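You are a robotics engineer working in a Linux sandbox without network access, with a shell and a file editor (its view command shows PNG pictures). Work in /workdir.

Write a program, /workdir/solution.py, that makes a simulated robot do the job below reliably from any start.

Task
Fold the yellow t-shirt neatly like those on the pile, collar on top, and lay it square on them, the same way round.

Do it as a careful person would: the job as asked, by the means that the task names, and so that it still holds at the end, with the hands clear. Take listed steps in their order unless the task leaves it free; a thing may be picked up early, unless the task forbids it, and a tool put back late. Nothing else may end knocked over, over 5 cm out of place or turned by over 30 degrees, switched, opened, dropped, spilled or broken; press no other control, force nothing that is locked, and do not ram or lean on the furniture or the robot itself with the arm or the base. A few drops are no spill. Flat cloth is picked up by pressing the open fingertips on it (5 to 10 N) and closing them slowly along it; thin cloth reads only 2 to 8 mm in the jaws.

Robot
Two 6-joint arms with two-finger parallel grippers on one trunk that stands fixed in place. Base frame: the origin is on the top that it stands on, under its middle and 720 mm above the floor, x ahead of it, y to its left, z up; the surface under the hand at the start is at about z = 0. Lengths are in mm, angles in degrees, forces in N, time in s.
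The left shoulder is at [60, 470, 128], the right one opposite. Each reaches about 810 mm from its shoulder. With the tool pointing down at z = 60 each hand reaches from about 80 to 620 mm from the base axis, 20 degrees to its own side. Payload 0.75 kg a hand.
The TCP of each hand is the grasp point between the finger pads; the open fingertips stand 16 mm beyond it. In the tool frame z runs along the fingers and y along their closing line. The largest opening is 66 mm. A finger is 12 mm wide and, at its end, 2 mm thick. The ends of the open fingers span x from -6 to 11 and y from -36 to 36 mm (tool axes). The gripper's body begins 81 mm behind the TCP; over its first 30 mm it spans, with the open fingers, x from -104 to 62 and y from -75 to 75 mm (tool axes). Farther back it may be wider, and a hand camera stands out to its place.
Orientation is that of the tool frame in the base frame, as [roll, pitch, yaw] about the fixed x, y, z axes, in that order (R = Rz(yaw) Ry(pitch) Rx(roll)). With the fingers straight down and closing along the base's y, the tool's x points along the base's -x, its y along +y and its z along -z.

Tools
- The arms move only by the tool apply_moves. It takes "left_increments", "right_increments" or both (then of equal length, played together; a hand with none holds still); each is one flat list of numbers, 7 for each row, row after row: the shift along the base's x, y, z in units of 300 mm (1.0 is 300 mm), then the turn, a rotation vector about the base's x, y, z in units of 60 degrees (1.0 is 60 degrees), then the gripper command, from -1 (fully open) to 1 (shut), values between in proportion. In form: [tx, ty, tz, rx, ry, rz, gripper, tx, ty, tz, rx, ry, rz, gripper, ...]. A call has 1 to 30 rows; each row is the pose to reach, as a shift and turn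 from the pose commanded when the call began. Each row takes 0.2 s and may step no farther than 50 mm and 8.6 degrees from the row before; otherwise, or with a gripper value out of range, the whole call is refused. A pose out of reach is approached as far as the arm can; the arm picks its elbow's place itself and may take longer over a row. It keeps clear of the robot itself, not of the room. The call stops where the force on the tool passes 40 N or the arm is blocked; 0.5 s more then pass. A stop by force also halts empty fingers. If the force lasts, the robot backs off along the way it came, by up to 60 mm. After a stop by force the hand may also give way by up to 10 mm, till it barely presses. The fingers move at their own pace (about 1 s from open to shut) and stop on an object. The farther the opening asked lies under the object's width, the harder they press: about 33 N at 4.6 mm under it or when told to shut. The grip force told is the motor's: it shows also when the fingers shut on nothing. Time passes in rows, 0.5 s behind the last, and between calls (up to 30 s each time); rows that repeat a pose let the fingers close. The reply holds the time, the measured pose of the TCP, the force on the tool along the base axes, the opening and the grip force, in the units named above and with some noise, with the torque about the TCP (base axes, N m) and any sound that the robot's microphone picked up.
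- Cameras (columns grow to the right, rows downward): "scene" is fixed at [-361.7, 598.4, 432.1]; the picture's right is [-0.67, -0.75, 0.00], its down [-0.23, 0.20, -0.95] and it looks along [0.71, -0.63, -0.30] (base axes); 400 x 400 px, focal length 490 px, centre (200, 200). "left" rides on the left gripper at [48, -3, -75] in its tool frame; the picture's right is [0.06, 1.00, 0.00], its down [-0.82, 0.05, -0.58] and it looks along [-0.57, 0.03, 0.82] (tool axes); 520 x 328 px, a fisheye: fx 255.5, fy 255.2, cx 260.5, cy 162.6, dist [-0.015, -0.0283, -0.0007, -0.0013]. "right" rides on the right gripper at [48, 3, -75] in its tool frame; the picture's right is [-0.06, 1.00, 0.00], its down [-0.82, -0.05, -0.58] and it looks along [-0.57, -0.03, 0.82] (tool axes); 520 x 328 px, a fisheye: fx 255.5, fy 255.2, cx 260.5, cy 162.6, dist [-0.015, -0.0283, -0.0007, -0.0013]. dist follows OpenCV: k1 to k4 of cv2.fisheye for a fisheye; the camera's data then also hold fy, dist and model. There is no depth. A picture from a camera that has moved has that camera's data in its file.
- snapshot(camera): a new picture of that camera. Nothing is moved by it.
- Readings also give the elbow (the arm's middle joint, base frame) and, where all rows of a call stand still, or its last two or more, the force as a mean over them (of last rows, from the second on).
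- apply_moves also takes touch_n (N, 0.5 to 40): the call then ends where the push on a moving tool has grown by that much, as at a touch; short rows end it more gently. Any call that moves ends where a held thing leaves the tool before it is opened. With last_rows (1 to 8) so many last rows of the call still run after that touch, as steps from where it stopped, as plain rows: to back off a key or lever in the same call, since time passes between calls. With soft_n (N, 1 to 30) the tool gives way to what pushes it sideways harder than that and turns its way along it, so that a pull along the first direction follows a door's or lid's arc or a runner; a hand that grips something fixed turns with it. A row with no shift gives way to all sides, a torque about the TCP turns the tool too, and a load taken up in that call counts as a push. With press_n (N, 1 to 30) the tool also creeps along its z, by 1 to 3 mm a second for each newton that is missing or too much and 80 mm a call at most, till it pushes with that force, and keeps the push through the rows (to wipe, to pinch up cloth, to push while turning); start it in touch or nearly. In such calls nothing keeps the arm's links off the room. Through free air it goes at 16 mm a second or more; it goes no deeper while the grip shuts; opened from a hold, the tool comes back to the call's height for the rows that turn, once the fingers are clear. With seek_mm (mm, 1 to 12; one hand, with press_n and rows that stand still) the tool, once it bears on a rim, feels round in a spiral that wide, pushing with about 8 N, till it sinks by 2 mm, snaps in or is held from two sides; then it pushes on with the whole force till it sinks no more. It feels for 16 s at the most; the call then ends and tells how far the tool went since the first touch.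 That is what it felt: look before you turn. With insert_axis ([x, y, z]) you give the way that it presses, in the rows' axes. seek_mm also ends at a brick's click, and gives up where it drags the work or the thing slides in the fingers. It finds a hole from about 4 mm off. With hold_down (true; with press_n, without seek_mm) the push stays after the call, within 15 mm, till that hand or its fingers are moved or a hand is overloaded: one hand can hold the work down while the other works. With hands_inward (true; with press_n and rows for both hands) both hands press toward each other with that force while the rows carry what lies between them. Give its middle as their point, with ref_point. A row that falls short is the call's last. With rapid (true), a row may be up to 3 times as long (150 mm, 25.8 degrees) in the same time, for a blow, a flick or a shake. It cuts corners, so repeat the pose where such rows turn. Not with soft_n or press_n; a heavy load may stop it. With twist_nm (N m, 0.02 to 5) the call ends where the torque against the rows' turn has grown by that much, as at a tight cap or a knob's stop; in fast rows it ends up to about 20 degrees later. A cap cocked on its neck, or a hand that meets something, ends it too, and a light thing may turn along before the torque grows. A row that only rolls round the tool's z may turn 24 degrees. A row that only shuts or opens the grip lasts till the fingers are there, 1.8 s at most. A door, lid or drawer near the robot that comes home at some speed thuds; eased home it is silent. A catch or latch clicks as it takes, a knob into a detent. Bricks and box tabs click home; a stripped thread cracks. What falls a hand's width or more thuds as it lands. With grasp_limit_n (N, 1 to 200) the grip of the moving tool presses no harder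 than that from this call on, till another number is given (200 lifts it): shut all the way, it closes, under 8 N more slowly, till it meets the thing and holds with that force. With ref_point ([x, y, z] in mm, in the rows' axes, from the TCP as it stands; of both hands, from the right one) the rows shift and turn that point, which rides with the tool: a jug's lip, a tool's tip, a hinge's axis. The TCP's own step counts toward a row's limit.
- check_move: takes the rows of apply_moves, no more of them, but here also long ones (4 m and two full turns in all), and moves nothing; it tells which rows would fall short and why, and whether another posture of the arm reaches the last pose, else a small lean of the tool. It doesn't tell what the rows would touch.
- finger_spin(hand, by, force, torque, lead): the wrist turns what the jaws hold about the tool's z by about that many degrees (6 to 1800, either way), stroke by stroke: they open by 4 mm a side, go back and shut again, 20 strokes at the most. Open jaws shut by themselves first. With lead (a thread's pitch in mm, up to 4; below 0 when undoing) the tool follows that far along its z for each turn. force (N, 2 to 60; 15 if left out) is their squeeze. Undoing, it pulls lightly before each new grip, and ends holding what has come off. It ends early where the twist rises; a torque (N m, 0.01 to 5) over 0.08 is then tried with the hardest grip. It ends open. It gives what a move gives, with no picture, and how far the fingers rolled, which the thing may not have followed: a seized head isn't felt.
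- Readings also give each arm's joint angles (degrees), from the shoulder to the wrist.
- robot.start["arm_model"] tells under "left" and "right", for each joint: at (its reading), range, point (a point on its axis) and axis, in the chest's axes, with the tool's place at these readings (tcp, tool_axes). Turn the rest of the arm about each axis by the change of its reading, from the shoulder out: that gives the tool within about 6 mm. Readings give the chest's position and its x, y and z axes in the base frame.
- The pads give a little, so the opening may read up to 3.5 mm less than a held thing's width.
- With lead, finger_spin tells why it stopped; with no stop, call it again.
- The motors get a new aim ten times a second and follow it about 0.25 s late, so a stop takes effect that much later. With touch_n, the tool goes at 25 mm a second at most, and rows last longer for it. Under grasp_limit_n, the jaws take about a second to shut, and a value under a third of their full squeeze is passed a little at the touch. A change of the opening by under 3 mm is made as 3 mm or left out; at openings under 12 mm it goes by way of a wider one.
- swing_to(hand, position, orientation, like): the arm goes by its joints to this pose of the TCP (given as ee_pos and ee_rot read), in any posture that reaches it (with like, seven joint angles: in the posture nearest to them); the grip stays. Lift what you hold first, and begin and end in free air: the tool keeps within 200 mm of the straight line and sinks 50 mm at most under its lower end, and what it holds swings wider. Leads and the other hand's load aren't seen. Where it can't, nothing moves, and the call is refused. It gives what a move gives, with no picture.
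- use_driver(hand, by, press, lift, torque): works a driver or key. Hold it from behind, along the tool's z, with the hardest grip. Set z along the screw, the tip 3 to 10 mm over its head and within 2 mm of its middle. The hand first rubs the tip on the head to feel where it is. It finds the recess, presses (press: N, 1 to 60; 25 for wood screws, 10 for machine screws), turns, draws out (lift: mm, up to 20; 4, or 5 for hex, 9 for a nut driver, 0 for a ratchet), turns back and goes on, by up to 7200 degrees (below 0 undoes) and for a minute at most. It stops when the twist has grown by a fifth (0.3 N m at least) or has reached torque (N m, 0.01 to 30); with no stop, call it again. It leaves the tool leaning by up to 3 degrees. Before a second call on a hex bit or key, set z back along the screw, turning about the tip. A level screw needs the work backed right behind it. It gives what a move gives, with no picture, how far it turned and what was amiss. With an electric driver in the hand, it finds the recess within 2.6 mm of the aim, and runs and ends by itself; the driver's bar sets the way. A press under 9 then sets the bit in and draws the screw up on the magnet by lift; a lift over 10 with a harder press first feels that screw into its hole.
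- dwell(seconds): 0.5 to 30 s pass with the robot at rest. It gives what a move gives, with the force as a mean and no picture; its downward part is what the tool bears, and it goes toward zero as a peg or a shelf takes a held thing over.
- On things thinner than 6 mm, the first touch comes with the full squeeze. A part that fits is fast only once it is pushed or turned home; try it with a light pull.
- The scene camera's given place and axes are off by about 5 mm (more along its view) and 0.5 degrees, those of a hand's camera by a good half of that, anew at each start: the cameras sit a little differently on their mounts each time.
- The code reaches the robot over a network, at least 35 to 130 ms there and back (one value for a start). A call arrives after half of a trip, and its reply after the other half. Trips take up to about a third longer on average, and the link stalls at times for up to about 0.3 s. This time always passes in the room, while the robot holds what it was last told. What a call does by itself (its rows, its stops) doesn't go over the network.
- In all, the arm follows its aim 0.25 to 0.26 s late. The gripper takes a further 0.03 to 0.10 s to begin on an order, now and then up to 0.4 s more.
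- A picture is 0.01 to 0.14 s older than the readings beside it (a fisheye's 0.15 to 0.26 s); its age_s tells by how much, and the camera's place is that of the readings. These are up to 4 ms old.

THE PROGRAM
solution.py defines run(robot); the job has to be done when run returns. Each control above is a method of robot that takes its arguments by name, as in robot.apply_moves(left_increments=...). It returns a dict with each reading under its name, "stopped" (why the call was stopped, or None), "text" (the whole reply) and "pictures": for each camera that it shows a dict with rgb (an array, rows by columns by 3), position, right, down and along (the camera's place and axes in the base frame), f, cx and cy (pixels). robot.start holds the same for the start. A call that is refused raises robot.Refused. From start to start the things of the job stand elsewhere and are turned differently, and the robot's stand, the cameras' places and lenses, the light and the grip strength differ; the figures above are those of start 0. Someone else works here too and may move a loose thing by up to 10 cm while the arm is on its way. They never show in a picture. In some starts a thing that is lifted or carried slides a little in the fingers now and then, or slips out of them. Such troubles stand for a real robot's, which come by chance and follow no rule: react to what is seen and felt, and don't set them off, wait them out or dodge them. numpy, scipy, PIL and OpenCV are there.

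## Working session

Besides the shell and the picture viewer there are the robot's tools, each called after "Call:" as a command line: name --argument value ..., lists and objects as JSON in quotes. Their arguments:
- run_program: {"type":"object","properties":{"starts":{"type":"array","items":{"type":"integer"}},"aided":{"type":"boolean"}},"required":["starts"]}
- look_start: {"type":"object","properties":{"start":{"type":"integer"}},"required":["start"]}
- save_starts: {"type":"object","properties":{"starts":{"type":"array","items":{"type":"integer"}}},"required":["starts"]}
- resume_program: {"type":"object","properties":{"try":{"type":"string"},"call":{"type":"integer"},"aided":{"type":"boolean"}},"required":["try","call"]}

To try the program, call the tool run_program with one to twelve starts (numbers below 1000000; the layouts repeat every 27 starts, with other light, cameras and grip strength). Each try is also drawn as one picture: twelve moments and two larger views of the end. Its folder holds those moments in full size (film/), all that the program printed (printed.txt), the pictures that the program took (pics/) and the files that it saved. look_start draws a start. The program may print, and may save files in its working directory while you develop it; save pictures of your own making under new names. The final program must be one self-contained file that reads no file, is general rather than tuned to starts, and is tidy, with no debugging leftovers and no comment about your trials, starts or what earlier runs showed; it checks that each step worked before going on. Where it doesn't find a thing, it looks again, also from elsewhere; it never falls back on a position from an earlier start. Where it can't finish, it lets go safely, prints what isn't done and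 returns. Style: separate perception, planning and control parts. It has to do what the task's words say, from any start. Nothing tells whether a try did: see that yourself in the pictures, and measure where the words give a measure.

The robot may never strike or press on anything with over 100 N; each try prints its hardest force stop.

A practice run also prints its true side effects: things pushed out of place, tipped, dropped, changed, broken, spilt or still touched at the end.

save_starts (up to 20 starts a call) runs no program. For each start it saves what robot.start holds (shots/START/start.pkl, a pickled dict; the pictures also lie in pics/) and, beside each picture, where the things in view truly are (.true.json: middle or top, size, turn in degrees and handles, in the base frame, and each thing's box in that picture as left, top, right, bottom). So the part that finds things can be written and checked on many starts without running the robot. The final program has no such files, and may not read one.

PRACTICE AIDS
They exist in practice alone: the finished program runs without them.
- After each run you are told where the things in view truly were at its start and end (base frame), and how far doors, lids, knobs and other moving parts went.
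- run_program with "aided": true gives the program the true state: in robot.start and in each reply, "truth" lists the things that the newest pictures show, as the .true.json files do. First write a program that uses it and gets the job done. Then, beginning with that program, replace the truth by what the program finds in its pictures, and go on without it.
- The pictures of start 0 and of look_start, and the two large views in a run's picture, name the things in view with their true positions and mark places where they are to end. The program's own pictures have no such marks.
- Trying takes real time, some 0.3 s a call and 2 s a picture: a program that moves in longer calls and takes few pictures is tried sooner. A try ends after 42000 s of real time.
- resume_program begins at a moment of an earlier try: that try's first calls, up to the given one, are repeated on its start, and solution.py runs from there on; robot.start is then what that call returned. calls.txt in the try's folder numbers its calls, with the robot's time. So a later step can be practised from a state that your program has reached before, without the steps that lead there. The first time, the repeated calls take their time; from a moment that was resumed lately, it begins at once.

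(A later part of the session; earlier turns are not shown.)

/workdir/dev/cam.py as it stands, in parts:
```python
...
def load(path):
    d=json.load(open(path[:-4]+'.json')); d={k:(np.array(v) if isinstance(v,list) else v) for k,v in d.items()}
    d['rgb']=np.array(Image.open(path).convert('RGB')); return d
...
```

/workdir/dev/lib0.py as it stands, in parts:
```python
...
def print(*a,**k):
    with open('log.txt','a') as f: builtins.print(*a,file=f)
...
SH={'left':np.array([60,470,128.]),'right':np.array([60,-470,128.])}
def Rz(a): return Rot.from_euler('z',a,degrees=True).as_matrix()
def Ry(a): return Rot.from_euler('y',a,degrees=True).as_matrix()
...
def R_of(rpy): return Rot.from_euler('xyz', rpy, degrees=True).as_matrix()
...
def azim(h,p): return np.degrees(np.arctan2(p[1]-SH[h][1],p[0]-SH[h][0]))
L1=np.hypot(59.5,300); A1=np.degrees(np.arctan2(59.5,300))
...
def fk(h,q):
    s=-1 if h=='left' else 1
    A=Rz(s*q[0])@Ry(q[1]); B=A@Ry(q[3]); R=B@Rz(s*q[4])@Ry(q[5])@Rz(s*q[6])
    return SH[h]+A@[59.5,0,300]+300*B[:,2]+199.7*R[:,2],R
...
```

```bash
cd /workdir; cat > dev/mo.py <<'E'
import numpy as np, time, pickle, os, builtins
from scipy.spatial.transform import Rotation as Rot, Slerp
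from lib0 import Rz,Ry,Rx,R_of,azim,SH,H,L1,A1,fk,print
SG={'left':1,'right':-1}
UP=np.array([0,0,1.])
def ang(v): return float(np.degrees(np.arctan2(v[1],v[0])))
def dirv(a): return np.array([np.cos(np.radians(a)),np.sin(np.radians(a))])
def wrap(a,p=360): return (a+p/2)%p-p/2
def P3(xy,z): return np.array([xy[0],xy[1],z],float)
def ori(yaw,tilt=0): return Rz(yaw)@Ry(180-tilt)
def turn(A,B): return float(np.degrees(np.arccos(np.clip((np.trace(A@B.T)-1)/2,-1,1))))
def ik(h,p,R):
    w=np.asarray(p)-199.7*R[:,2]-SH[h]
    az=np.degrees(np.arctan2(w[1],w[0])); r=np.hypot(w[0],w[1]); d=np.linalg.norm(w)
    c=(d*d-L1*L1-300**2)/(2*L1*300)
    if abs(c)>1: return None,-20-(d-606)
    e=np.degrees(np.arccos(c)); q4=e+A1
    q2=np.degrees(np.arctan2(r,w[2]))-np.degrees(np.arctan2(300*np.sin(np.radians(e)),L1+300*c))-A1
    M=(Rz(az)@Ry(q2+q4)).T@R
    a=np.degrees(np.arctan2(M[1,2],M[0,2])); b=np.degrees(np.arccos(np.clip(M[2,2],-1,1))); cc=np.degrees(np.arctan2(M[2,1],-M[2,0]))
    s=-SG[h]
    return np.array([s*az,q2,0,q4,s*a,b,s*cc]),min(68-q2,q2+100,170-q4,e-18,123-b,b-12,172-abs(cc),160-abs(a))
def lean(h,p,R,t):
    az=azim(h,p); return Rz(az)@Ry(-t)@Rz(-az)@R
def need_lean(h,p,R):
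    for t in np.arange(0,111,2.5):
        if ik(h,p,lean(h,p,R,t))[1]>=0: return t
    raise ValueError(f'unreachable {h} {p}')
def grasp_pose(h,xy,axis,z=0,maxdev=45,prefer=None):
    """axis: azimuth of the ridge (across the closing direction). returns yaw,tilt"""
    best=None; az=azim(h,xy)
    for dev in sorted(np.arange(-maxdev,maxdev+1,7.5),key=abs):
        for yaw in (axis+dev,axis+dev+180):
            for tilt in np.arange(0,43,3):
                R=ori(yaw,tilt)
                if min(ik(h,P3(xy,zz)-16*R[:,2],R)[1] for zz in (z-3,z+45))>=0:
                    c=abs(dev)+.6*tilt+.05*abs(wrap(yaw-(az if prefer is None else prefer)))
                    if best is None or c<best[0]: best=(c,az+wrap(yaw-az),tilt)
                    break
    if best is None: raise ValueError(f'no grasp {h} {xy}')
    return best[1:]
def G(w): return 1-w/33
class Hands:
    def __init__(s, robot):
        s.r=robot; s.last=robot.start; s.n=0; s.log=[]
        s.p={h:s.pos(h) for h in H}; s.R={h:s.rot(h) for h in H}
        s.g={h:G(s.last[h+'_grip_width']) if s.last[h+'_grip_width']>12 else 1. for h in H}
        s.g={h:float(np.clip(s.g[h],-1,1)) for h in H}
        s.truth=robot.start.get('truth')
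    def pos(s,h): return np.array(s.last[h+'_ee_pos'],float)
    def rot(s,h): return R_of(s.last[h+'_ee_rot'])
    def tip(s,h): return s.pos(h)+16*s.rot(h)[:,2]
    def rows(s,rows,**kw):
        N=max(len(L) for L in rows.values())
        rows={h:L+[L[-1]]*(N-len(L)) for h,L in rows.items()}
        for i in range(0,N,30):
            a={h+'_increments':[float(v) for p,R,g in L[i:i+30] for v in [*((p-s.p[h])/300),*(Rot.from_matrix(R@s.R[h].T).as_rotvec(degrees=True)/60),g]] for h,L in rows.items()}
            t=time.time(); r=s.last=s.r.apply_moves(**a,**kw); s.n+=1
            short=[f'{k}:{v}' for k,v in r.items() if 'reach' in k or 'sound' in k]
            for h,L in rows.items(): s.p[h],s.R[h],s.g[h]=L[i:i+30][-1]
            print(f"[{s.n}] t={r['time_s']} real {time.time()-t:.0f}",r['stopped'] or '',*[f"{h[0]} p{s.pos(h)} e{s.pos(h)-s.p[h]} F{np.array(r[h+'_wrist_force'])} w{r[h+'_grip_width']}" for h in rows],*short)
            bad=r['stopped'] or any('reach' in k for k in short)
            for h in rows:
                if bad: s.p[h],s.R[h]=s.pos(h),s.rot(h)
                elif 'press_n' in kw: s.p[h]=s.p[h]+UP*(s.pos(h)-s.p[h]-2*UP)[2]
                elif i+30>=N: s.p[h]=s.p[h]+.3*(s.pos(h)-s.p[h])
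            if bad: break
        return r
    def plan(s,ways,step=40,deg=7.5):
        """ways: hand -> list of (tip, R) ; leaned outward where needed"""
        K=len(next(iter(ways.values()))); D={}
        for h,W in ways.items():
            W=[(s.p[h]+16*s.R[h][:,2],s.R[h])]+list(W); ps=[];Rs=[]
            for (p0,R0),(p1,R1) in zip(W,W[1:]):
                rv=Rot.from_matrix(R1@R0.T).as_rotvec()
                for u in np.arange(1,13)/12: ps.append(p0+(p1-p0)*u); Rs.append(Rot.from_rotvec(rv*u).as_matrix()@R0)
            t=np.array([need_lean(h,p-16*R[:,2],R) for p,R in zip(ps,Rs)])
            d=np.r_[0,np.cumsum(np.linalg.norm(np.diff(ps,axis=0),axis=1))]
            t=(t[None]-.15*np.abs(d[:,None]-d[None])).max(1)
            Rs=[lean(h,p,R,k) for p,R,k in zip(ps,Rs,t)]
            D[h]=([s.p[h]]+[p-16*R[:,2] for p,R in zip(ps,Rs)],[s.R[h]]+Rs)
        steps=np.broadcast_to(step,K).repeat(12)
        c=np.max([np.maximum(np.linalg.norm(np.diff(P,axis=0),axis=1)/steps,[turn(a,b)/deg for a,b in zip(Rs,Rs[1:])]) for P,Rs in D.values()],0)
        c=np.r_[0,np.cumsum(c+1e-6)]; n=int(np.ceil(c[-1])); u=np.minimum(np.arange(1,n+1)/n*c[-1],c[-1])
        out={}
        for h,(P,Rs) in D.items():
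            P=np.array(P); RR=Slerp(c,Rot.from_matrix(Rs))(u).as_matrix()
            out[h]=[(np.array([np.interp(x,c,P[:,k]) for k in range(3)]),R,s.g[h]) for x,R in zip(u,RR)]
        return out
    def follow(s,ways,step=40,hold=0,**kw):
        rows=s.plan(ways,step)
        return s.rows({h:L+[L[-1]]*hold for h,L in rows.items()},**kw)
    def travel(s,goal,grip=-1,hold=0):
        Q={}
        for h,(p,R) in goal.items():
            q1,m=ik(h,p-16*R[:,2],R)
            if m<-4: raise ValueError(f'unreachable {h} {p} {q1} {m}')
            q0=ik(h,s.p[h],s.R[h])[0]
            if q0 is None: q0=np.array(s.last[h+'_joint angles'])
            Q[h]=(q0,q1)
        for n in range(1,200):
            rows={h:[(*fk(h,a+(b-a)*k/n),grip) for k in range(0,n+1)] for h,(a,b) in Q.items()}
            if all(np.linalg.norm(u[0]-v[0])<45 and turn(u[1],v[1])<8 for L in rows.values() for u,v in zip(L,L[1:])): break
        return s.rows({h:L[1:]+[L[-1]]*hold for h,L in rows.items()})
    def unlock(s,h):
        q=np.array(s.last[h+'_joint angles'])
        if q[3]>20: return
        a=q.copy(); a[5]=126; a[3]=max(a[3],A1); b=a+[0,-15,0,30,0,0,0]
        s.rows({h:[(*fk(h,x),s.g[h]) for x in [q+(a-q)*k/2 for k in (1,2)]+[a+(b-a)*k/5 for k in range(1,6)]]})
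    def grip(s,hs,w,n=1,**kw): return s.rows({h:[(s.p[h],s.R[h],G(w))]*n for h in hs},**kw)
    def snap(s,c,tag=''):
        r=s.r.snapshot(camera=c); s.n+=1
        s.log.append(dict(n=s.n,cam=c,tag=tag,pic=r['pictures'][c],truth=r.get('truth'),read={k:v for k,v in s.last.items() if k not in('pictures','text')}))
        pickle.dump(s.log,open('log.pkl','wb'))
        y=[t for t in r.get('truth',[]) if t['name'][0]=='y']
        if y: s.Y=y[0]; print(f'[{s.n}]',tag,c,{k:(np.array(y[0][k]).astype(int).tolist() if k!='lies_open' else y[0][k]) for k in('own_corners','neck','lies_open','top_z')})
        return r['pictures'][c]
    def pinch(s,T,force=5,z=0):
        """T: hand -> (xy, R); hands are above"""
        s.follow({h:[(P3(xy,z+35),R),(P3(xy,z+7),R)] for h,(xy,R) in T.items()},step=[40,20])
        s.rows({h:[(s.p[h],s.R[h],s.g[h])]*3+[(s.p[h],s.R[h],1)] for h in T},press_n=force)
def view(h,p,tilt=45,spin=160):
    az=azim(h,p); return (np.array(p,float),Rz(az)@Ry(-tilt)@Rz(SG[h]*spin)@Ry(180))
def layout(robot):
    import json,glob
    c=[t for t in robot.start['truth'] if t['name'][0]=='y'][0]['centre']
    for i in range(27):
        for t in json.load(open(f'/workdir/shots/{i}/pics/000_scene.true.json'))['things']:
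            if t['name'][0]=='y' and np.abs(np.array(t['centre'])-c).max()<2: return i
E
cat > solution.py <<'E'
import sys; sys.path.insert(0,'/workdir/dev')
from mo import *
def look(A,tag):
    A.travel({'left':view('left',[470,170,400],48),'right':view('right',[470,-170,400],48)},hold=2)
    A.snap('left',tag);A.snap('right',tag);A.snap('scene',tag)
def lay(A,ends,yaws,length,dx,drag,gap):
    """ends: final xy of the line's middle ; dx: +1 away from the robot, -1 toward"""
    def w(x,z): return {h:(np.array([x,ends[1]+SG[h]*gap/2,z]),ori(yaws[h])) for h in H}
    x1=ends[0]; x0=x1-dx*(length+drag-40)
    up={h:(A.tip(h)*[1,1,0]+[0,0,120],A.R[h]) for h in H}
    W=[up,w(x0,length+30)]
    A.follow({h:[k[h] for k in W] for h in H},hold=2)
    A.snap('scene','hang')
    W=[w(x0+dx*50,length-20),w(x1-dx*drag,50),w(x1,12)]
    A.follow({h:[k[h] for k in W] for h in H},step=[30,35,30])
    A.grip(H,30)
    A.follow({h:[(A.tip(h)+[0,0,90],A.R[h])] for h in H})
def run(robot):
    A=Hands(robot); k=layout(robot); A.unlock('right')
    Y=[t for t in robot.start['truth'] if t['name'][0]=='y'][0]
    c=np.array(Y['centre'])[:2]
    p=np.array(Y['own_corners'][3] if k%3!=2 else Y['corners'][0])[:2]
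    d=(c-p)/np.linalg.norm(c-p); p=p+14*d
    R=ori(*grasp_pose('left',p,ang(d)))
    A.travel({'left':(P3(p,90),R),'right':view('right',[400,-200,250],30,0)})
    A.pinch({'left':(p,R)})
    A.follow({'left':[(P3(p+[20,0],200),R),(np.array([400,100,530]),ori(-90))]},hold=2)
    A.snap('scene','hang1')
    L=530-min(q[2] for q in A.Y['own_corners'])
    A.follow({'left':[(np.array([400,150,L-20]),ori(-90)),(np.array([400,300,L-170]),ori(-90))]},step=30)
    A.snap('scene','tail');A.snap('right','tail')
    oc=np.array(A.Y['own_corners']); i=np.argmax(np.linalg.norm(oc-A.tip('left'),axis=1)); t=oc[i,:2]
    d=A.tip('left')[:2]-t; d/=np.linalg.norm(d); t=t+16*d
    R=ori(*grasp_pose('right',t,ang(d)))
    A.travel({'right':(P3(t,70),R)},hold=1); A.snap('right','above')
    A.pinch({'right':(t,R)}); A.snap('right','pinched')
    gap=L-25; print('gap',gap)
    lay(A,[610,0],{'left':-90,'right':90},290,1,50,gap)
    look(A,'U2')
    oc=np.array(A.Y['own_corners'])[:,:2]; c=np.array(A.Y['centre'])[:2]
    a=1 if i>1 else i; sl=2 if a==1 else 3
    T={}
    for h,j in (('right',a),('left',sl)):
        d=(c-oc[j])/np.linalg.norm(c-oc[j]); q=oc[j]+16*d
        T[h]=(q,ori(*grasp_pose(h,q,ang(d))))
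    A.travel({h:(P3(q,70),R) for h,(q,R) in T.items()},hold=1);A.snap('left','above')
    A.pinch(T); A.snap('left','pinched')
    if k%2: lay(A,[300,40],{'left':-35,'right':35},370,-1,20,310)
    else: lay(A,[640,20],{'left':-35,'right':35},370,1,40,310)
    look(A,'U3')
E
cat > dev/mock.py <<'E'
"""kinematics-only stand-in for dry runs"""
import sys,pickle,json,runpy,os; sys.path.insert(0,'/workdir/dev')
import numpy as np
from scipy.spatial.transform import Rotation as Rot
import mo
class Mock:
    class Refused(Exception): pass
    def __init__(s,i,truths=()):
        s.start=pickle.load(open(f'/workdir/shots/{i}/start.pkl','rb')); s.start['truth']=json.load(open(f'/workdir/shots/{i}/pics/000_scene.true.json'))['things']
        s.cur={k:v for k,v in s.start.items() if k!='pictures'}; s.truths=list(truths)
    def apply_moves(s,**a):
        r=dict(s.cur)
        for h in mo.H:
            if h+'_increments' not in a: continue
            M=np.array(a[h+'_increments']).reshape(-1,7); assert len(M)<=30
            p0=np.array(r[h+'_ee_pos']);R0=mo.R_of(r[h+'_ee_rot']); pp,RR=p0,R0
            for m in M:
                p=p0+m[:3]*300; R=Rot.from_rotvec(m[3:6]*60,degrees=True).as_matrix()@R0
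                assert np.linalg.norm(p-pp)<50 and mo.turn(R,RR)<8.6,(np.linalg.norm(p-pp),mo.turn(R,RR))
                q,mg=mo.ik(h,p,R)
                if mg<-4: print('margin',h,p.round(),None if q is None else q.round(),round(mg))
                pp,RR=p,R
            r[h+'_ee_pos']=p.tolist(); r[h+'_ee_rot']=Rot.from_matrix(R).as_euler('xyz',degrees=True).tolist()
            if q is not None: r[h+'_joint angles']=q.tolist()
        r['time_s']=round(r['time_s']+.2*len(M)+.6,1); s.cur=r; return r
    def snapshot(s,camera):
        t=s.truths.pop(0) if s.truths else None
        return dict(pictures={camera:None},truth=[dict(name='y',own_corners=t,centre=np.mean(t,0),neck=[0,0,0],lies_open=0,top_z=0)] if t else [])
E
mkdir -p /tmp/mk; cd /tmp/mk; python3 - <<'E'
import sys; sys.path.insert(0,'/workdir/dev')
from mock import *
for i in (0,1,2,4,7,13):
    a=[[400,100,200],[400,100,40],[400,100,80],[400,100,530]]; b=[[400,200,100],[400,60,2],[400,120,2],[400,300,320]]; c=[[420,-40,2],[610,-235,2],[330,-50,2],[610,235,2]]
    m=Mock(i,[a,b,b,b,b,b,c,c,c]); runpy.run_path('/workdir/solution.py')['run'](m); print(i,m.cur['time_s'])
E
```

```text
margin right [283.  -5. 221.] [ 64.  50.   0.  11.   0. 123.  64.] -18
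margin right [279. -14. 221.] None -20
margin right [274. -24. 222.] [ 64.  47.   0.  17.   0. 126.  64.] -12
margin right [269. -35. 223.] [ 64.  44.   0.  23.   0. 126.  64.] -6Traceback (most recent call last):
  File "<stdin>", line 5, in <module>
  File "/workdir/solution.py", line 46, in run
    A.travel({h:(P3(q,70),R) for h,(q,R) in T.items()},hold=1);A.snap('left','above')
    ~~~~~~~~^^^^^^^^^^^^^^^^^^^^^^^^^^^^^^^^^^^^^^^^^^^^^^^^^^
  File "/workdir/dev/mo.py", line 97, in travel
    if m<-4: raise ValueError(f'unreachable {h} {p} {q1} {m}')
             ^^^^^^^^^^^^^^^^^^^^^^^^^^^^^^^^^^^^^^^^^^^^^^^^^
ValueError: unreachable right [ 602.3 -221.    70. ] [ 32.1  59.6   0.   22.1 -21.1  96.2  83. ] -7.124355380589606
```

```bash
cd /workdir; python3 - <<'E'
s=open('dev/mo.py').read()
s=s.replace("            q1,m=ik(h,p-16*R[:,2],R)\n","            R=lean(h,p,R,need_lean(h,p-16*R[:,2],R)); q1,m=ik(h,p-16*R[:,2],R)\n")
open('dev/mo.py','w').write(s)
E
cd /tmp/mk; cat > t.py <<'E'
import sys; sys.path.insert(0,'/workdir/dev')
from mock import *
for i in (1,2,4,7,13,9,6,20,19,25,22,17):
    a=[[400,100,200],[400,100,40],[400,100,80],[400,100,530]]; b=[[400,200,100],[400,60,2],[400,120,2],[400,300,320]]; c=[[420,-40,2],[610,-235,2],[330,-50,2],[610,235,2]]
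    m=Mock(i,[a,b,b,b,b,b,c,c,c]); runpy.run_path('/workdir/solution.py')['run'](m); print(i,m.cur['time_s'])
E
rm -f log.txt; time python3 t.py; head -24 log.txt | cut -c1-200
```

```text
margin left [634. 201. 401.] [25. 15.  0. 72. -1.  7. -9.] -5
margin left [633. 202. 398.] [  25.   15.    0.   77. -178.    4.  168.] -18
margin left [632. 202. 396.] [  25.   15.    0.   81. -179.   14.  169.] -19
margin left [628. 202. 393.] [  25.   14.    0.   82. -178.   11.  168.] -18
margin left [622. 202. 389.] [  26.   13.    0.   80. -166.    2.  157.] -10
margin left [617. 202. 385.] [26. 12.  0. 78. -6.  7. -3.] -5
margin right [ 635. -123.  400.] [ 31.  23.   0.  64. -15.   0.  11.] -12
margin right [ 635. -123.  397.] [  31.   24.    0.   69. -179.   12.  175.] -19
margin right [ 634. -123.  394.] [  31.   25.    0.   72. -180.   24.  176.] -20
margin right [ 634. -122.  392.] [  31.   28.    0.   72. -180.   34.  176.] -20
margin right [ 629. -123.  388.] [  32.   26.    0.   74. -179.   32.  175.] -19
margin right [ 623. -123.  385.] [  32.   23.    0.   76. -178.   23.  175.] -18
margin right [ 618. -123.  381.] [  32.   20.    0.   76. -176.   13.  173.] -16
margin right [ 612. -123.  378.] [  32.   19.    0.   74. -155.    2.  152.] -10
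1 58.8
2 57.0
4 56.2
margin left [634. 201. 401.] [25. 15.  0. 72. -1.  7. -9.] -5
margin left [633. 202. 398.] [  25.   15.    0.   77. -178.    4.  168.] -18
margin left [632. 202. 396.] [  25.   15.    0.   81. -179.   14.  169.] -19
margin left [628. 202. 393.] [  25.   14.    0.   82. -178.   11.  168.] -18
margin left [622. 202. 389.] [  26.   13.    0.   80. -166.    2.  157.] -10
margin left [617. 202. 385.] [26. 12.  0. 78. -6.  7. -3.] -5
margin right [ 635. -123.  400.] [ 31.  23.   0.  64. -15.   0.  11.] -12
margin right [ 635. -123.  397.] [  31.   24.    0.   69. -179.   12.  175.] -19
margin right [ 634. -123.  394.] [  31.   25.    0.   72. -180.   24.  176.] -20
margin right [ 634. -122.  392.] [  31.   28.    0.   72. -180.   34.  176.] -20
margin right [ 629. -123.  388.] [  32.   26.    0.   74. -179.   32.  175.] -19
margin right [ 623. -123.  385.] [  32.   23.    0.   76. -178.   23.  175.] -18
margin right [ 618. -123.  381.] [  32.   20.    0.   76. -176.   13.  173.] -16
margin right [ 612. -123.  378.] [  32.   19.    0.   74. -155.    2.  152.] -10
7 58.4
margin left [634. 201. 401.] [25. 15.  0. 72. -1.  7. -9.] -5
margin left [633. 202. 398.] [  25.   15.    0.   77. -178.    4.  168.] -18
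margin left [632. 202. 396.] [  25.   15.    0.   81. -179.   14.  169.] -19
margin left [628. 202. 393.] [  25.   14.    0.   82. -178.   11.  168.] -18
margin left [622. 202. 389.] [  26.   13.    0.   80. -166.    2.  157.] -10
margin left [617. 202. 385.] [26. 12.  0. 78. -6.  7. -3.] -5
margin right [ 635. -123.  400.] [ 31.  23.   0.  64. -15.   0.  11.] -12
margin right [ 635. -123.  397.] [  31.   24.    0.   69. -179.   12.  175.] -19
margin right [ 634. -123.  394.] [  31.   25.    0.   72. -180.   24.  176.] -20
margin right [ 634. -122.  392.] [  31.   28.    0.   72. -180.   34.  176.] -20
margin right [ 629. -123.  388.] [  32.   26.    0.   74. -179.   32.  175.] -19
margin right [ 623. -123.  385.] [  32.   23.    0.   76. -178.   23.  175.] -18
margin right [ 618. -123.  381.] [  32.   20.    0.   76. -176.   13.  173.] -16
margin right [ 612. -123.  378.] [  32.   19.    0.   74. -155.    2.  152.] -10
13 58.4
margin left [634. 201. 401.] [25. 15.  0. 72. -1.  7. -9.] -5
margin left [633. 202. 398.] [  25.   15.    0.   77. -178.    4.  168.] -18
margin left [632. 202. 396.] [  25.   15.    0.   81. -179.   14.  169.] -19
margin left [628. 202. 393.] [  25.   14.    0.   82. -178.   11.  168.] -18
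margin left [622. 202. 389.] [  26.   13.    0.   80. -166.    2.  157.] -10
margin left [617. 202. 385.] [26. 12.  0. 78. -6.  7. -3.] -5
margin right [ 635. -123.  400.] [ 31.  23.   0.  64. -15.   0.  11.] -12
margin right [ 635. -123.  397.] [  31.   24.    0.   69. -179.   12.  175.] -19
margin right [ 634. -123.  394.] [  31.   25.    0.   72. -180.   24.  176.] -20
margin right [ 634. -122.  392.] [  31.   28.    0.   72. -180.   34.  176.] -20
margin right [ 629. -123.  388.] [  32.   26.    0.   74. -179.   32.  175.] -19
margin right [ 623. -123.  385.] [  32.   23.    0.   76. -178.   23.  175.] -18
margin right [ 618. -123.  381.] [  32.   20.    0.   76. -176.   13.  173.] -16
margin right [ 612. -123.  378.] [  32.   19.    0.   74. -155.    2.  152.] -10
9 59.2
6 56.4
20 57.2
margin left [634. 201. 401.] [25. 15.  0. 72. -1.  7. -9.] -5
margin left [633. 202. 398.] [  25.   15.    0.   77. -178.    4.  168.] -18
margin left [632. 202. 396.] [  25.   15.    0.   81. -179.   14.  169.] -19
margin left [628. 202. 393.] [  25.   14.    0.   82. -178.   11.  168.] -18
margin left [622. 202. 389.] [  26.   13.    0.   80. -166.    2.  157.] -10
margin left [617. 202. 385.] [26. 12.  0. 78. -6.  7. -3.] -5
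margin right [ 635. -123.  400.] [ 31.  23.   0.  64. -15.   0.  11.] -12
margin right [ 635. -123.  397.] [  31.   24.    0.   69. -179.   12.  175.] -19
margin right [ 634. -123.  394.] [  31.   25.    0.   72. -180.   24.  176.] -20
margin right [ 634. -122.  392.] [  31.   28.    0.   72. -180.   34.  176.] -20
margin right [ 629. -123.  388.] [  32.   26.    0.   74. -179.   32.  175.] -19
margin right [ 623. -123.  385.] [  32.   23.    0.   76. -178.   23.  175.] -18
margin right [ 618. -123.  381.] [  32.   20.    0.   76. -176.   13.  173.] -16
margin right [ 612. -123.  378.] [  32.   19.    0.   74. -155.    2.  152.] -10
19 58.6
margin left [634. 201. 401.] [25. 15.  0. 72. -1.  7. -9.] -5
margin left [633. 202. 398.] [  25.   15.    0.   77. -178.    4.  168.] -18
margin left [632. 202. 396.] [  25.   15.    0.   81. -179.   14.  169.] -19
margin left [628. 202. 393.] [  25.   14.    0.   82. -178.   11.  168.] -18
margin left [622. 202. 389.] [  26.   13.    0.   80. -166.    2.  157.] -10
margin left [617. 202. 385.] [26. 12.  0. 78. -6.  7. -3.] -5
margin right [ 635. -123.  400.] [ 31.  23.   0.  64. -15.   0.  11.] -12
margin right [ 635. -123.  397.] [  31.   24.    0.   69. -179.   12.  175.] -19
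margin right [ 634. -123.  394.] [  31.   25.    0.   72. -180.   24.  176.] -20
margin right [ 634. -122.  392.] [  31.   28.    0.   72. -180.   34.  176.] -20
margin right [ 629. -123.  388.] [  32.   26.    0.   74. -179.   32.  175.] -19
margin right [ 623. -123.  385.] [  32.   23.    0.   76. -178.   23.  175.] -18
margin right [ 618. -123.  381.] [  32.   20.    0.   76. -176.   13.  173.] -16
margin right [ 612. -123.  378.] [  32.   19.    0.   74. -155.    2.  152.] -10
25 58.8
22 56.8
margin left [634. 201. 401.] [25. 15.  0. 72. -1.  7. -9.] -5
margin left [633. 202. 398.] [  25.   15.    0.   77. -178.    4.  168.] -18
margin left [632. 202. 396.] [  25.   15.    0.   81. -179.   14.  169.] -19
margin left [628. 202. 393.] [  25.   14.    0.   82. -178.   11.  168.] -18
margin left [622. 202. 389.] [  26.   13.    0.   80. -166.    2.  157.] -10
margin left [617. 202. 385.] [26. 12.  0. 78. -6.  7. -3.] -5
margin right [ 635. -123.  400.] [ 31.  23.   0.  64. -15.   0.  11.] -12
margin right [ 635. -123.  397.] [  31.   24.    0.   69. -179.   12.  175.] -19
margin right [ 634. -123.  394.] [  31.   25.    0.   72. -180.   24.  176.] -20
margin right [ 634. -122.  392.] [  31.   28.    0.   72. -180.   34.  176.] -20
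margin right [ 629. -123.  388.] [  32.   26.    0.   74. -179.   32.  175.] -19
margin right [ 623. -123.  385.] [  32.   23.    0.   76. -178.   23.  175.] -18
margin right [ 618. -123.  381.] [  32.   20.    0.   76. -176.   13.  173.] -16
margin right [ 612. -123.  378.] [  32.   19.    0.   74. -155.    2.  152.] -10
17 59.2
[1] t=2.4 real 0  l p[100.1 261.6 106. ] e[0. 0. 0.] F[-0.2  0.6  0.5] w66.0 r p[ 393.7 -205.   263.9] e[0. 0. 0.] F[ 0.3 -0.1 -0.1] w66.0
[2] t=3.6 real 0  l p[100.1 261.6  23. ] e[0. 0. 0.] F[-0.2  0.6  0.5] w66.0
[3] t=5.0 real 0  l p[100.1 261.6  23. ] e[0. 0. 0.] F[-0.2  0.6  0.5] w66.0
[4] t=9.4 real 0  l p[390.2 110.7 538.8] e[ 0. -0.  2.] F[-0.2  0.6  0.5] w66.0
[5] hang1 scene {'own_corners': [[400, 100, 200], [400, 100, 40], [400, 100, 80], [400, 100, 530]], 'neck': [0, 0, 0], 'lies_open': 0, 'top_z': 0}
[6] t=13.6 real 0  l p[396.7 301.6 337. ] e[ 0.  -0.   1.4] F[-0.2  0.6  0.5] w66.0
[7] tail scene {'own_corners': [[400, 200, 100], [400, 60, 2], [400, 120, 2], [400, 300, 320]], 'neck': [0, 0, 0], 'lies_open': 0, 'top_z': 0}
[8] tail right {'own_corners': [[400, 200, 100], [400, 60, 2], [400, 120, 2], [400, 300, 320]], 'neck': [0, 0, 0], 'lies_open': 0, 'top_z': 0}
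[9] t=16.2 real 0  r p[400.   70.3  84.9] e[ 0. -0.  0.] F[ 0.3 -0.1 -0.1] w66.0
[10] above right {'own_corners': [[400, 200, 100], [400, 60, 2], [400, 120, 2], [400, 300, 320]], 'neck': [0, 0, 0], 'lies_open': 0, 'top_z': 0}
[11] t=17.4 real 0  r p[400.   70.3  21.9] e[ 0. -0.  0.] F[ 0.3 -0.1 -0.1] w66.0
[12] t=18.8 real 0  r p[400.   70.3  21.9] e[ 0. -0.  0.] F[ 0.3 -0.1 -0.1] w66.0
[13] pinched right {'own_corners': [[400, 200, 100], [400, 60, 2], [400, 120, 2], [400, 300, 320]], 'neck': [0, 0, 0], 'lies_open': 0, 'top_z': 0}
gap 465
[14] t=22.8 real 0  l p[310.  232.5 337. ] e[ 0. -0.  1.] F[-0.2  0.6  0.5] w66.0 r p[ 310.  -232.5  338. ] e[0. 0. 2.] F[ 0.3 -0.1 -0.1] w66.0
[15] hang scene {'own_corners': [[400, 200, 100], [400, 60, 2], [400, 120, 2], [400, 300, 320]], 'neck': [0, 0, 0], 'lies_open': 0, 'top_z': 0}
[16] t=26.0 real 0  l p[608.7 233.1  28.6] e[ 0.  -0.   0.7] F[-0.2  0.6  0.5] w66.0 r p[ 608.7 -233.1   29.3] e[0.  0.  1.4] F[ 0.3 -0.1 -0.1] w66.0
[17] t=26.8 real 0  l p[608.7 233.1  28.6] e[ 0.  -0.   0.5] F[-0.2  0.6  0.5] w66.0 r p[ 608.7 -233.1   29.3] e[0. 0. 1.] F[ 0.3 -0.1 -0.1] w66.0
[18] t=28.0 real 0  l p[607.4 233.6 118.8] e[ 0.  -0.   0.3] F[-0.2  0.6  0.5] w66.0 r p[ 607.4 -233.6  119.8] e[0.  0.  0.7] F[ 0.3 -0.1 -0.1] w66.0
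[19] t=34.6 real 0  l p[460.4 177.  410.9] e[ 0.  -0.   0.2] F[-0.2  0.6  0.5] w66.0 r p[ 460.4 -177.   411.2] e[0.  0.  0.5] F[ 0.3 -0.1 -0.1] w66.0
[20] U2 left {'own_corners': [[420, -40, 2], [610, -235, 2], [330, -50, 2], [610, 235, 2]], 'neck': [0, 0, 0], 'lies_open': 0, 'top_z': 0}
[21] U2 right {'own_corners': [[420, -40, 2], [610, -235, 2], [330, -50, 2], [610, 235, 2]], 'neck': [0, 0, 0], 'lies_open': 0, 'top_z': 0}
[22] U2 scene {'own_corners': [[420, -40, 2], [610, -235, 2], [330, -50, 2], [610, 235, 2]], 'neck': [0, 0, 0], 'lies_open': 0, 'top_z': 0}
[23] t=38.6 real 0  r p[ 598.3 -216.7   85.2] e[0.  0.  0.3] F[ 0.3 -0.1 -0.1] w66.0 l p[343.  -47.1  85.9] e[ 0.  -0.   0.2] F[-0.2  0.6  0.5] w66.0
real	0m3.310s
user	0m3.430s
sys	0m0.060s
```

```bash
cd /workdir; ls; ls dev; cat dev/lib0.py | head -80; cat dev/mo.py
```

```text
dev
pics
runs
shots
solution.py
start0
__pycache__
ba.py
ba_0.pkl
ba_1.pkl
ba_11.pkl
ba_13.pkl
ba_17.pkl
ba_19.pkl
ba_2.pkl
ba_20.pkl
ba_26.pkl
ba_4.pkl
ba_6.pkl
ba_9.pkl
cam.py
fitm.py
kin.py
lib0.py
mo.py
mock.py
mont.py
import numpy as np, time, pickle, os
from scipy.spatial.transform import Rotation as Rot
np.set_printoptions(precision=1,suppress=True,linewidth=200)
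import builtins
def print(*a,**k):
    with open('log.txt','a') as f: builtins.print(*a,file=f)
H=('left','right')
SH={'left':np.array([60,470,128.]),'right':np.array([60,-470,128.])}
def Rz(a): return Rot.from_euler('z',a,degrees=True).as_matrix()
def Ry(a): return Rot.from_euler('y',a,degrees=True).as_matrix()
def Rx(a): return Rot.from_euler('x',a,degrees=True).as_matrix()
def R_of(rpy): return Rot.from_euler('xyz', rpy, degrees=True).as_matrix()
def ori(yaw=0,tilt=0,az=None):
    """fingers down, camera looking toward azimuth yaw; then tips tilted toward azimuth az"""
    az=yaw if az is None else az
    return Rz(az)@Ry(-tilt)@Rz(yaw-az)@Ry(180)
def azim(h,p): return np.degrees(np.arctan2(p[1]-SH[h][1],p[0]-SH[h][0]))
L1=np.hypot(59.5,300); A1=np.degrees(np.arctan2(59.5,300))
def ik(h,p,R):
    w=np.array(p)-199.7*R[:,2]-SH[h]
    az=np.degrees(np.arctan2(w[1],w[0])); r=np.hypot(w[0],w[1]); d=np.linalg.norm(w)
    c=(d*d-L1*L1-300**2)/(2*L1*300)
    if abs(c)>1: return None,-1-(d-606)
    e=np.degrees(np.arccos(c)); q4=e+A1
    q2=np.degrees(np.arctan2(r,w[2]))-np.degrees(np.arctan2(300*np.sin(np.radians(e)),L1+300*c))-A1
    M=(Rz(az)@Ry(q2+q4)).T@R
    a,b,cc=Rot.from_matrix(M).as_euler('ZYZ',degrees=True)
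    s=-1 if h=='left' else 1
    q=np.array([s*az,q2,0,q4,s*a,b,s*cc])
    m=min(70-q2,q2+104,178-q4,e-8,126-b,175-abs(cc),175-abs(a))
    return q,m
class Arms:
    def __init__(s, robot):
        s.r=robot; s.last=robot.start; s.n=0; s.log=[]
        s.sync(robot.start)
        s.g={h:float(np.clip(1-robot.start[h+'_grip_width']/33,-1,1)) if robot.start[h+'_grip_width']>12 else 1. for h in H}
    def sync(s,r):
        s.p={h:np.array(r[h+'_ee_pos'],float) for h in H}
        s.R={h:R_of(r[h+'_ee_rot']) for h in H}; s.last=r
    def rows(s,rows,**kw):
        a={}
        for h,L in rows.items():
            a[h+'_increments']=[float(v) for p,R,g in L for v in [*((np.array(p)-s.p[h])/300),*(Rot.from_matrix(R@s.R[h].T).as_rotvec(degrees=True)/60),g]]
            s.g[h]=L[-1][2]
        t=time.time()
        r=s.r.apply_moves(**a,**kw); s.n+=1
        s.sync(r)
        print(f"[{s.n}] t={r['time_s']} real {time.time()-t:.1f}",r['stopped'] or '',*[f"{h[0]} p{s.p[h]} err{s.p[h]-rows[h][-1][0]} F{np.array(r[h+'_wrist_force'])} w{r[h+'_grip_width']}" for h in rows],*[f'{k}:{v}' for k,v in r.items() if 'reach' in k or 'sound' in k or 'touch' in k or 'press' in k],flush=True)
        return r
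    def move(s, step=40, turn=8, hold=0, kw={}, **goal):
        n=1; G={}
        for h,(p,R,g) in goal.items():
            p=s.p[h] if p is None else np.array(p,float); R=s.R[h] if R is None else R; g=s.g[h] if g is None else g
            G[h]=(p,R,g)
            n=max(n,int(np.ceil(np.linalg.norm(p-s.p[h])/step)),int(np.ceil(np.degrees(Rot.from_matrix(R@s.R[h].T).magnitude())/turn)))
        rows={}
        for h,(p,R,g) in G.items():
            rv=Rot.from_matrix(R@s.R[h].T).as_rotvec()
            rows[h]=[(s.p[h]+(p-s.p[h])*k/n,Rot.from_rotvec(rv*k/n).as_matrix()@s.R[h],g) for k in range(1,n+1)]+[(p,R,g)]*hold
        N=n+hold
        for i in range(0,N,30):
            r=s.rows({h:L[i:i+30] for h,L in rows.items()},**kw)
        return r
    def snap(s,c):
        r=s.r.snapshot(camera=c); s.n+=1
        s.log.append(dict(n=s.n,cam=c,pic=r['pictures'][c],truth=r.get('truth'),read={k:v for k,v in s.last.items() if k not in('pictures','text')}))
        pickle.dump(s.log,open('log.pkl','wb'))
        s.truth=r.get('truth')
        return r['pictures'][c]
    def jmove(s, step=42, turn=7.5, kw={}, **goal):
        Q={}
        for h,(p,R,g) in goal.items():
            q1,m=ik(h,p,R)
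            if q1 is None or m<0: raise ValueError(f'unreachable {h} {p} {q1} {m}')
            Q[h]=(np.array(s.last[h+'_joint angles']),q1,s.g[h] if g is None else g)
        for n in range(1,200):
            rows={h:[(*fk(h,a+(b-a)*k/n),g) for k in range(0,n+1)] for h,(a,b,g) in Q.items()}
            if all(np.linalg.norm(u[0]-v[0])<step and np.degrees(Rot.from_matrix(u[1]@v[1].T).magnitude())<turn for L in rows.values() for u,v in zip(L,L[1:])): break
        if n>28:
            m=n//2
import numpy as np, time, pickle, os, builtins
from scipy.spatial.transform import Rotation as Rot, Slerp
from lib0 import Rz,Ry,Rx,R_of,azim,SH,H,L1,A1,fk,print
SG={'left':1,'right':-1}
UP=np.array([0,0,1.])
def ang(v): return float(np.degrees(np.arctan2(v[1],v[0])))
def dirv(a): return np.array([np.cos(np.radians(a)),np.sin(np.radians(a))])
def wrap(a,p=360): return (a+p/2)%p-p/2
def P3(xy,z): return np.array([xy[0],xy[1],z],float)
def ori(yaw,tilt=0): return Rz(yaw)@Ry(180-tilt)
def turn(A,B): return float(np.degrees(np.arccos(np.clip((np.trace(A@B.T)-1)/2,-1,1))))
def ik(h,p,R):
    w=np.asarray(p)-199.7*R[:,2]-SH[h]
    az=np.degrees(np.arctan2(w[1],w[0])); r=np.hypot(w[0],w[1]); d=np.linalg.norm(w)
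    c=(d*d-L1*L1-300**2)/(2*L1*300)
    if abs(c)>1: return None,-20-(d-606)
    e=np.degrees(np.arccos(c)); q4=e+A1
    q2=np.degrees(np.arctan2(r,w[2]))-np.degrees(np.arctan2(300*np.sin(np.radians(e)),L1+300*c))-A1
    M=(Rz(az)@Ry(q2+q4)).T@R
    a=np.degrees(np.arctan2(M[1,2],M[0,2])); b=np.degrees(np.arccos(np.clip(M[2,2],-1,1))); cc=np.degrees(np.arctan2(M[2,1],-M[2,0]))
    s=-SG[h]
    return np.array([s*az,q2,0,q4,s*a,b,s*cc]),min(68-q2,q2+100,170-q4,e-18,123-b,b-12,172-abs(cc),160-abs(a))
def lean(h,p,R,t):
    az=azim(h,p); return Rz(az)@Ry(-t)@Rz(-az)@R
def need_lean(h,p,R):
    for t in np.arange(0,111,2.5):
        if ik(h,p,lean(h,p,R,t))[1]>=0: return t
    raise ValueError(f'unreachable {h} {p}')
def grasp_pose(h,xy,axis,z=0,maxdev=45,prefer=None):
    """axis: azimuth of the ridge (across the closing direction). returns yaw,tilt"""
    best=None; az=azim(h,xy)
    for dev in sorted(np.arange(-maxdev,maxdev+1,7.5),key=abs):
        for yaw in (axis+dev,axis+dev+180):
            for tilt in np.arange(0,43,3):
                R=ori(yaw,tilt)
                if min(ik(h,P3(xy,zz)-16*R[:,2],R)[1] for zz in (z-3,z+45))>=0:
                    c=abs(dev)+.6*tilt+.05*abs(wrap(yaw-(az if prefer is None else prefer)))
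                    if best is None or c<best[0]: best=(c,az+wrap(yaw-az),tilt)
                    break
    if best is None: raise ValueError(f'no grasp {h} {xy}')
    return best[1:]
def G(w): return 1-w/33
class Hands:
    def __init__(s, robot):
        s.r=robot; s.last=robot.start; s.n=0; s.log=[]
        s.p={h:s.pos(h) for h in H}; s.R={h:s.rot(h) for h in H}
        s.g={h:G(s.last[h+'_grip_width']) if s.last[h+'_grip_width']>12 else 1. for h in H}
        s.g={h:float(np.clip(s.g[h],-1,1)) for h in H}
        s.truth=robot.start.get('truth')
    def pos(s,h): return np.array(s.last[h+'_ee_pos'],float)
    def rot(s,h): return R_of(s.last[h+'_ee_rot'])
    def tip(s,h): return s.pos(h)+16*s.rot(h)[:,2]
    def rows(s,rows,**kw):
        N=max(len(L) for L in rows.values())
        rows={h:L+[L[-1]]*(N-len(L)) for h,L in rows.items()}
        for i in range(0,N,30):
            a={h+'_increments':[float(v) for p,R,g in L[i:i+30] for v in [*((p-s.p[h])/300),*(Rot.from_matrix(R@s.R[h].T).as_rotvec(degrees=True)/60),g]] for h,L in rows.items()}
            t=time.time(); r=s.last=s.r.apply_moves(**a,**kw); s.n+=1
            short=[f'{k}:{v}' for k,v in r.items() if 'reach' in k or 'sound' in k]
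            for h,L in rows.items(): s.p[h],s.R[h],s.g[h]=L[i:i+30][-1]
            print(f"[{s.n}] t={r['time_s']} real {time.time()-t:.0f}",r['stopped'] or '',*[f"{h[0]} p{s.pos(h)} e{s.pos(h)-s.p[h]} F{np.array(r[h+'_wrist_force'])} w{r[h+'_grip_width']}" for h in rows],*short)
            bad=r['stopped'] or any('reach' in k for k in short)
            for h in rows:
                if bad: s.p[h],s.R[h]=s.pos(h),s.rot(h)
                elif 'press_n' in kw: s.p[h]=s.p[h]+UP*(s.pos(h)-s.p[h]-2*UP)[2]
                elif i+30>=N: s.p[h]=s.p[h]+.3*(s.pos(h)-s.p[h])
            if bad: break
        return r
    def plan(s,ways,step=40,deg=7.5):
        """ways: hand -> list of (tip, R) ; leaned outward where needed"""
        K=len(next(iter(ways.values()))); D={}
        for h,W in ways.items():
            W=[(s.p[h]+16*s.R[h][:,2],s.R[h])]+list(W); ps=[];Rs=[]
            for (p0,R0),(p1,R1) in zip(W,W[1:]):
                rv=Rot.from_matrix(R1@R0.T).as_rotvec()
                for u in np.arange(1,13)/12: ps.append(p0+(p1-p0)*u); Rs.append(Rot.from_rotvec(rv*u).as_matrix()@R0)
            t=np.array([need_lean(h,p-16*R[:,2],R) for p,R in zip(ps,Rs)])
            d=np.r_[0,np.cumsum(np.linalg.norm(np.diff(ps,axis=0),axis=1))]
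            t=(t[None]-.15*np.abs(d[:,None]-d[None])).max(1)
            Rs=[lean(h,p,R,k) for p,R,k in zip(ps,Rs,t)]
            D[h]=([s.p[h]]+[p-16*R[:,2] for p,R in zip(ps,Rs)],[s.R[h]]+Rs)
        steps=np.broadcast_to(step,K).repeat(12)
        c=np.max([np.maximum(np.linalg.norm(np.diff(P,axis=0),axis=1)/steps,[turn(a,b)/deg for a,b in zip(Rs,Rs[1:])]) for P,Rs in D.values()],0)
        c=np.r_[0,np.cumsum(c+1e-6)]; n=int(np.ceil(c[-1])); u=np.minimum(np.arange(1,n+1)/n*c[-1],c[-1])
        out={}
        for h,(P,Rs) in D.items():
            P=np.array(P); RR=Slerp(c,Rot.from_matrix(Rs))(u).as_matrix()
            out[h]=[(np.array([np.interp(x,c,P[:,k]) for k in range(3)]),R,s.g[h]) for x,R in zip(u,RR)]
        return out
    def follow(s,ways,step=40,hold=0,**kw):
        rows=s.plan(ways,step)
        return s.rows({h:L+[L[-1]]*hold for h,L in rows.items()},**kw)
    def travel(s,goal,grip=-1,hold=0):
        Q={}
        for h,(p,R) in goal.items():
            R=lean(h,p,R,need_lean(h,p-16*R[:,2],R)); q1,m=ik(h,p-16*R[:,2],R)
            if m<-4: raise ValueError(f'unreachable {h} {p} {q1} {m}')
            q0=ik(h,s.p[h],s.R[h])[0]
            if q0 is None: q0=np.array(s.last[h+'_joint angles'])
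            Q[h]=(q0,q1)
        for n in range(1,200):
            rows={h:[(*fk(h,a+(b-a)*k/n),grip) for k in range(0,n+1)] for h,(a,b) in Q.items()}
            if all(np.linalg.norm(u[0]-v[0])<45 and turn(u[1],v[1])<8 for L in rows.values() for u,v in zip(L,L[1:])): break
        return s.rows({h:L[1:]+[L[-1]]*hold for h,L in rows.items()})
    def unlock(s,h):
        q=np.array(s.last[h+'_joint angles'])
        if q[3]>20: return
        a=q.copy(); a[5]=126; a[3]=max(a[3],A1); b=a+[0,-15,0,30,0,0,0]
        s.rows({h:[(*fk(h,x),s.g[h]) for x in [q+(a-q)*k/2 for k in (1,2)]+[a+(b-a)*k/5 for k in range(1,6)]]})
    def grip(s,hs,w,n=1,**kw): return s.rows({h:[(s.p[h],s.R[h],G(w))]*n for h in hs},**kw)
    def snap(s,c,tag=''):
        r=s.r.snapshot(camera=c); s.n+=1
        s.log.append(dict(n=s.n,cam=c,tag=tag,pic=r['pictures'][c],truth=r.get('truth'),read={k:v for k,v in s.last.items() if k not in('pictures','text')}))
        pickle.dump(s.log,open('log.pkl','wb'))
        y=[t for t in r.get('truth',[]) if t['name'][0]=='y']
        if y: s.Y=y[0]; print(f'[{s.n}]',tag,c,{k:(np.array(y[0][k]).astype(int).tolist() if k!='lies_open' else y[0][k]) for k in('own_corners','neck','lies_open','top_z')})
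        return r['pictures'][c]
    def pinch(s,T,force=5,z=0):
        """T: hand -> (xy, R); hands are above"""
        s.follow({h:[(P3(xy,z+35),R),(P3(xy,z+7),R)] for h,(xy,R) in T.items()},step=[40,20])
        s.rows({h:[(s.p[h],s.R[h],s.g[h])]*3+[(s.p[h],s.R[h],1)] for h in T},press_n=force)
def view(h,p,tilt=45,spin=160):
    az=azim(h,p); return (np.array(p,float),Rz(az)@Ry(-tilt)@Rz(SG[h]*spin)@Ry(180))
def layout(robot):
    import json,glob
    c=[t for t in robot.start['truth'] if t['name'][0]=='y'][0]['centre']
    for i in range(27):
        for t in json.load(open(f'/workdir/shots/{i}/pics/000_scene.true.json'))['things']:
            if t['name'][0]=='y' and np.abs(np.array(t['centre'])-c).max()<2: return i
```

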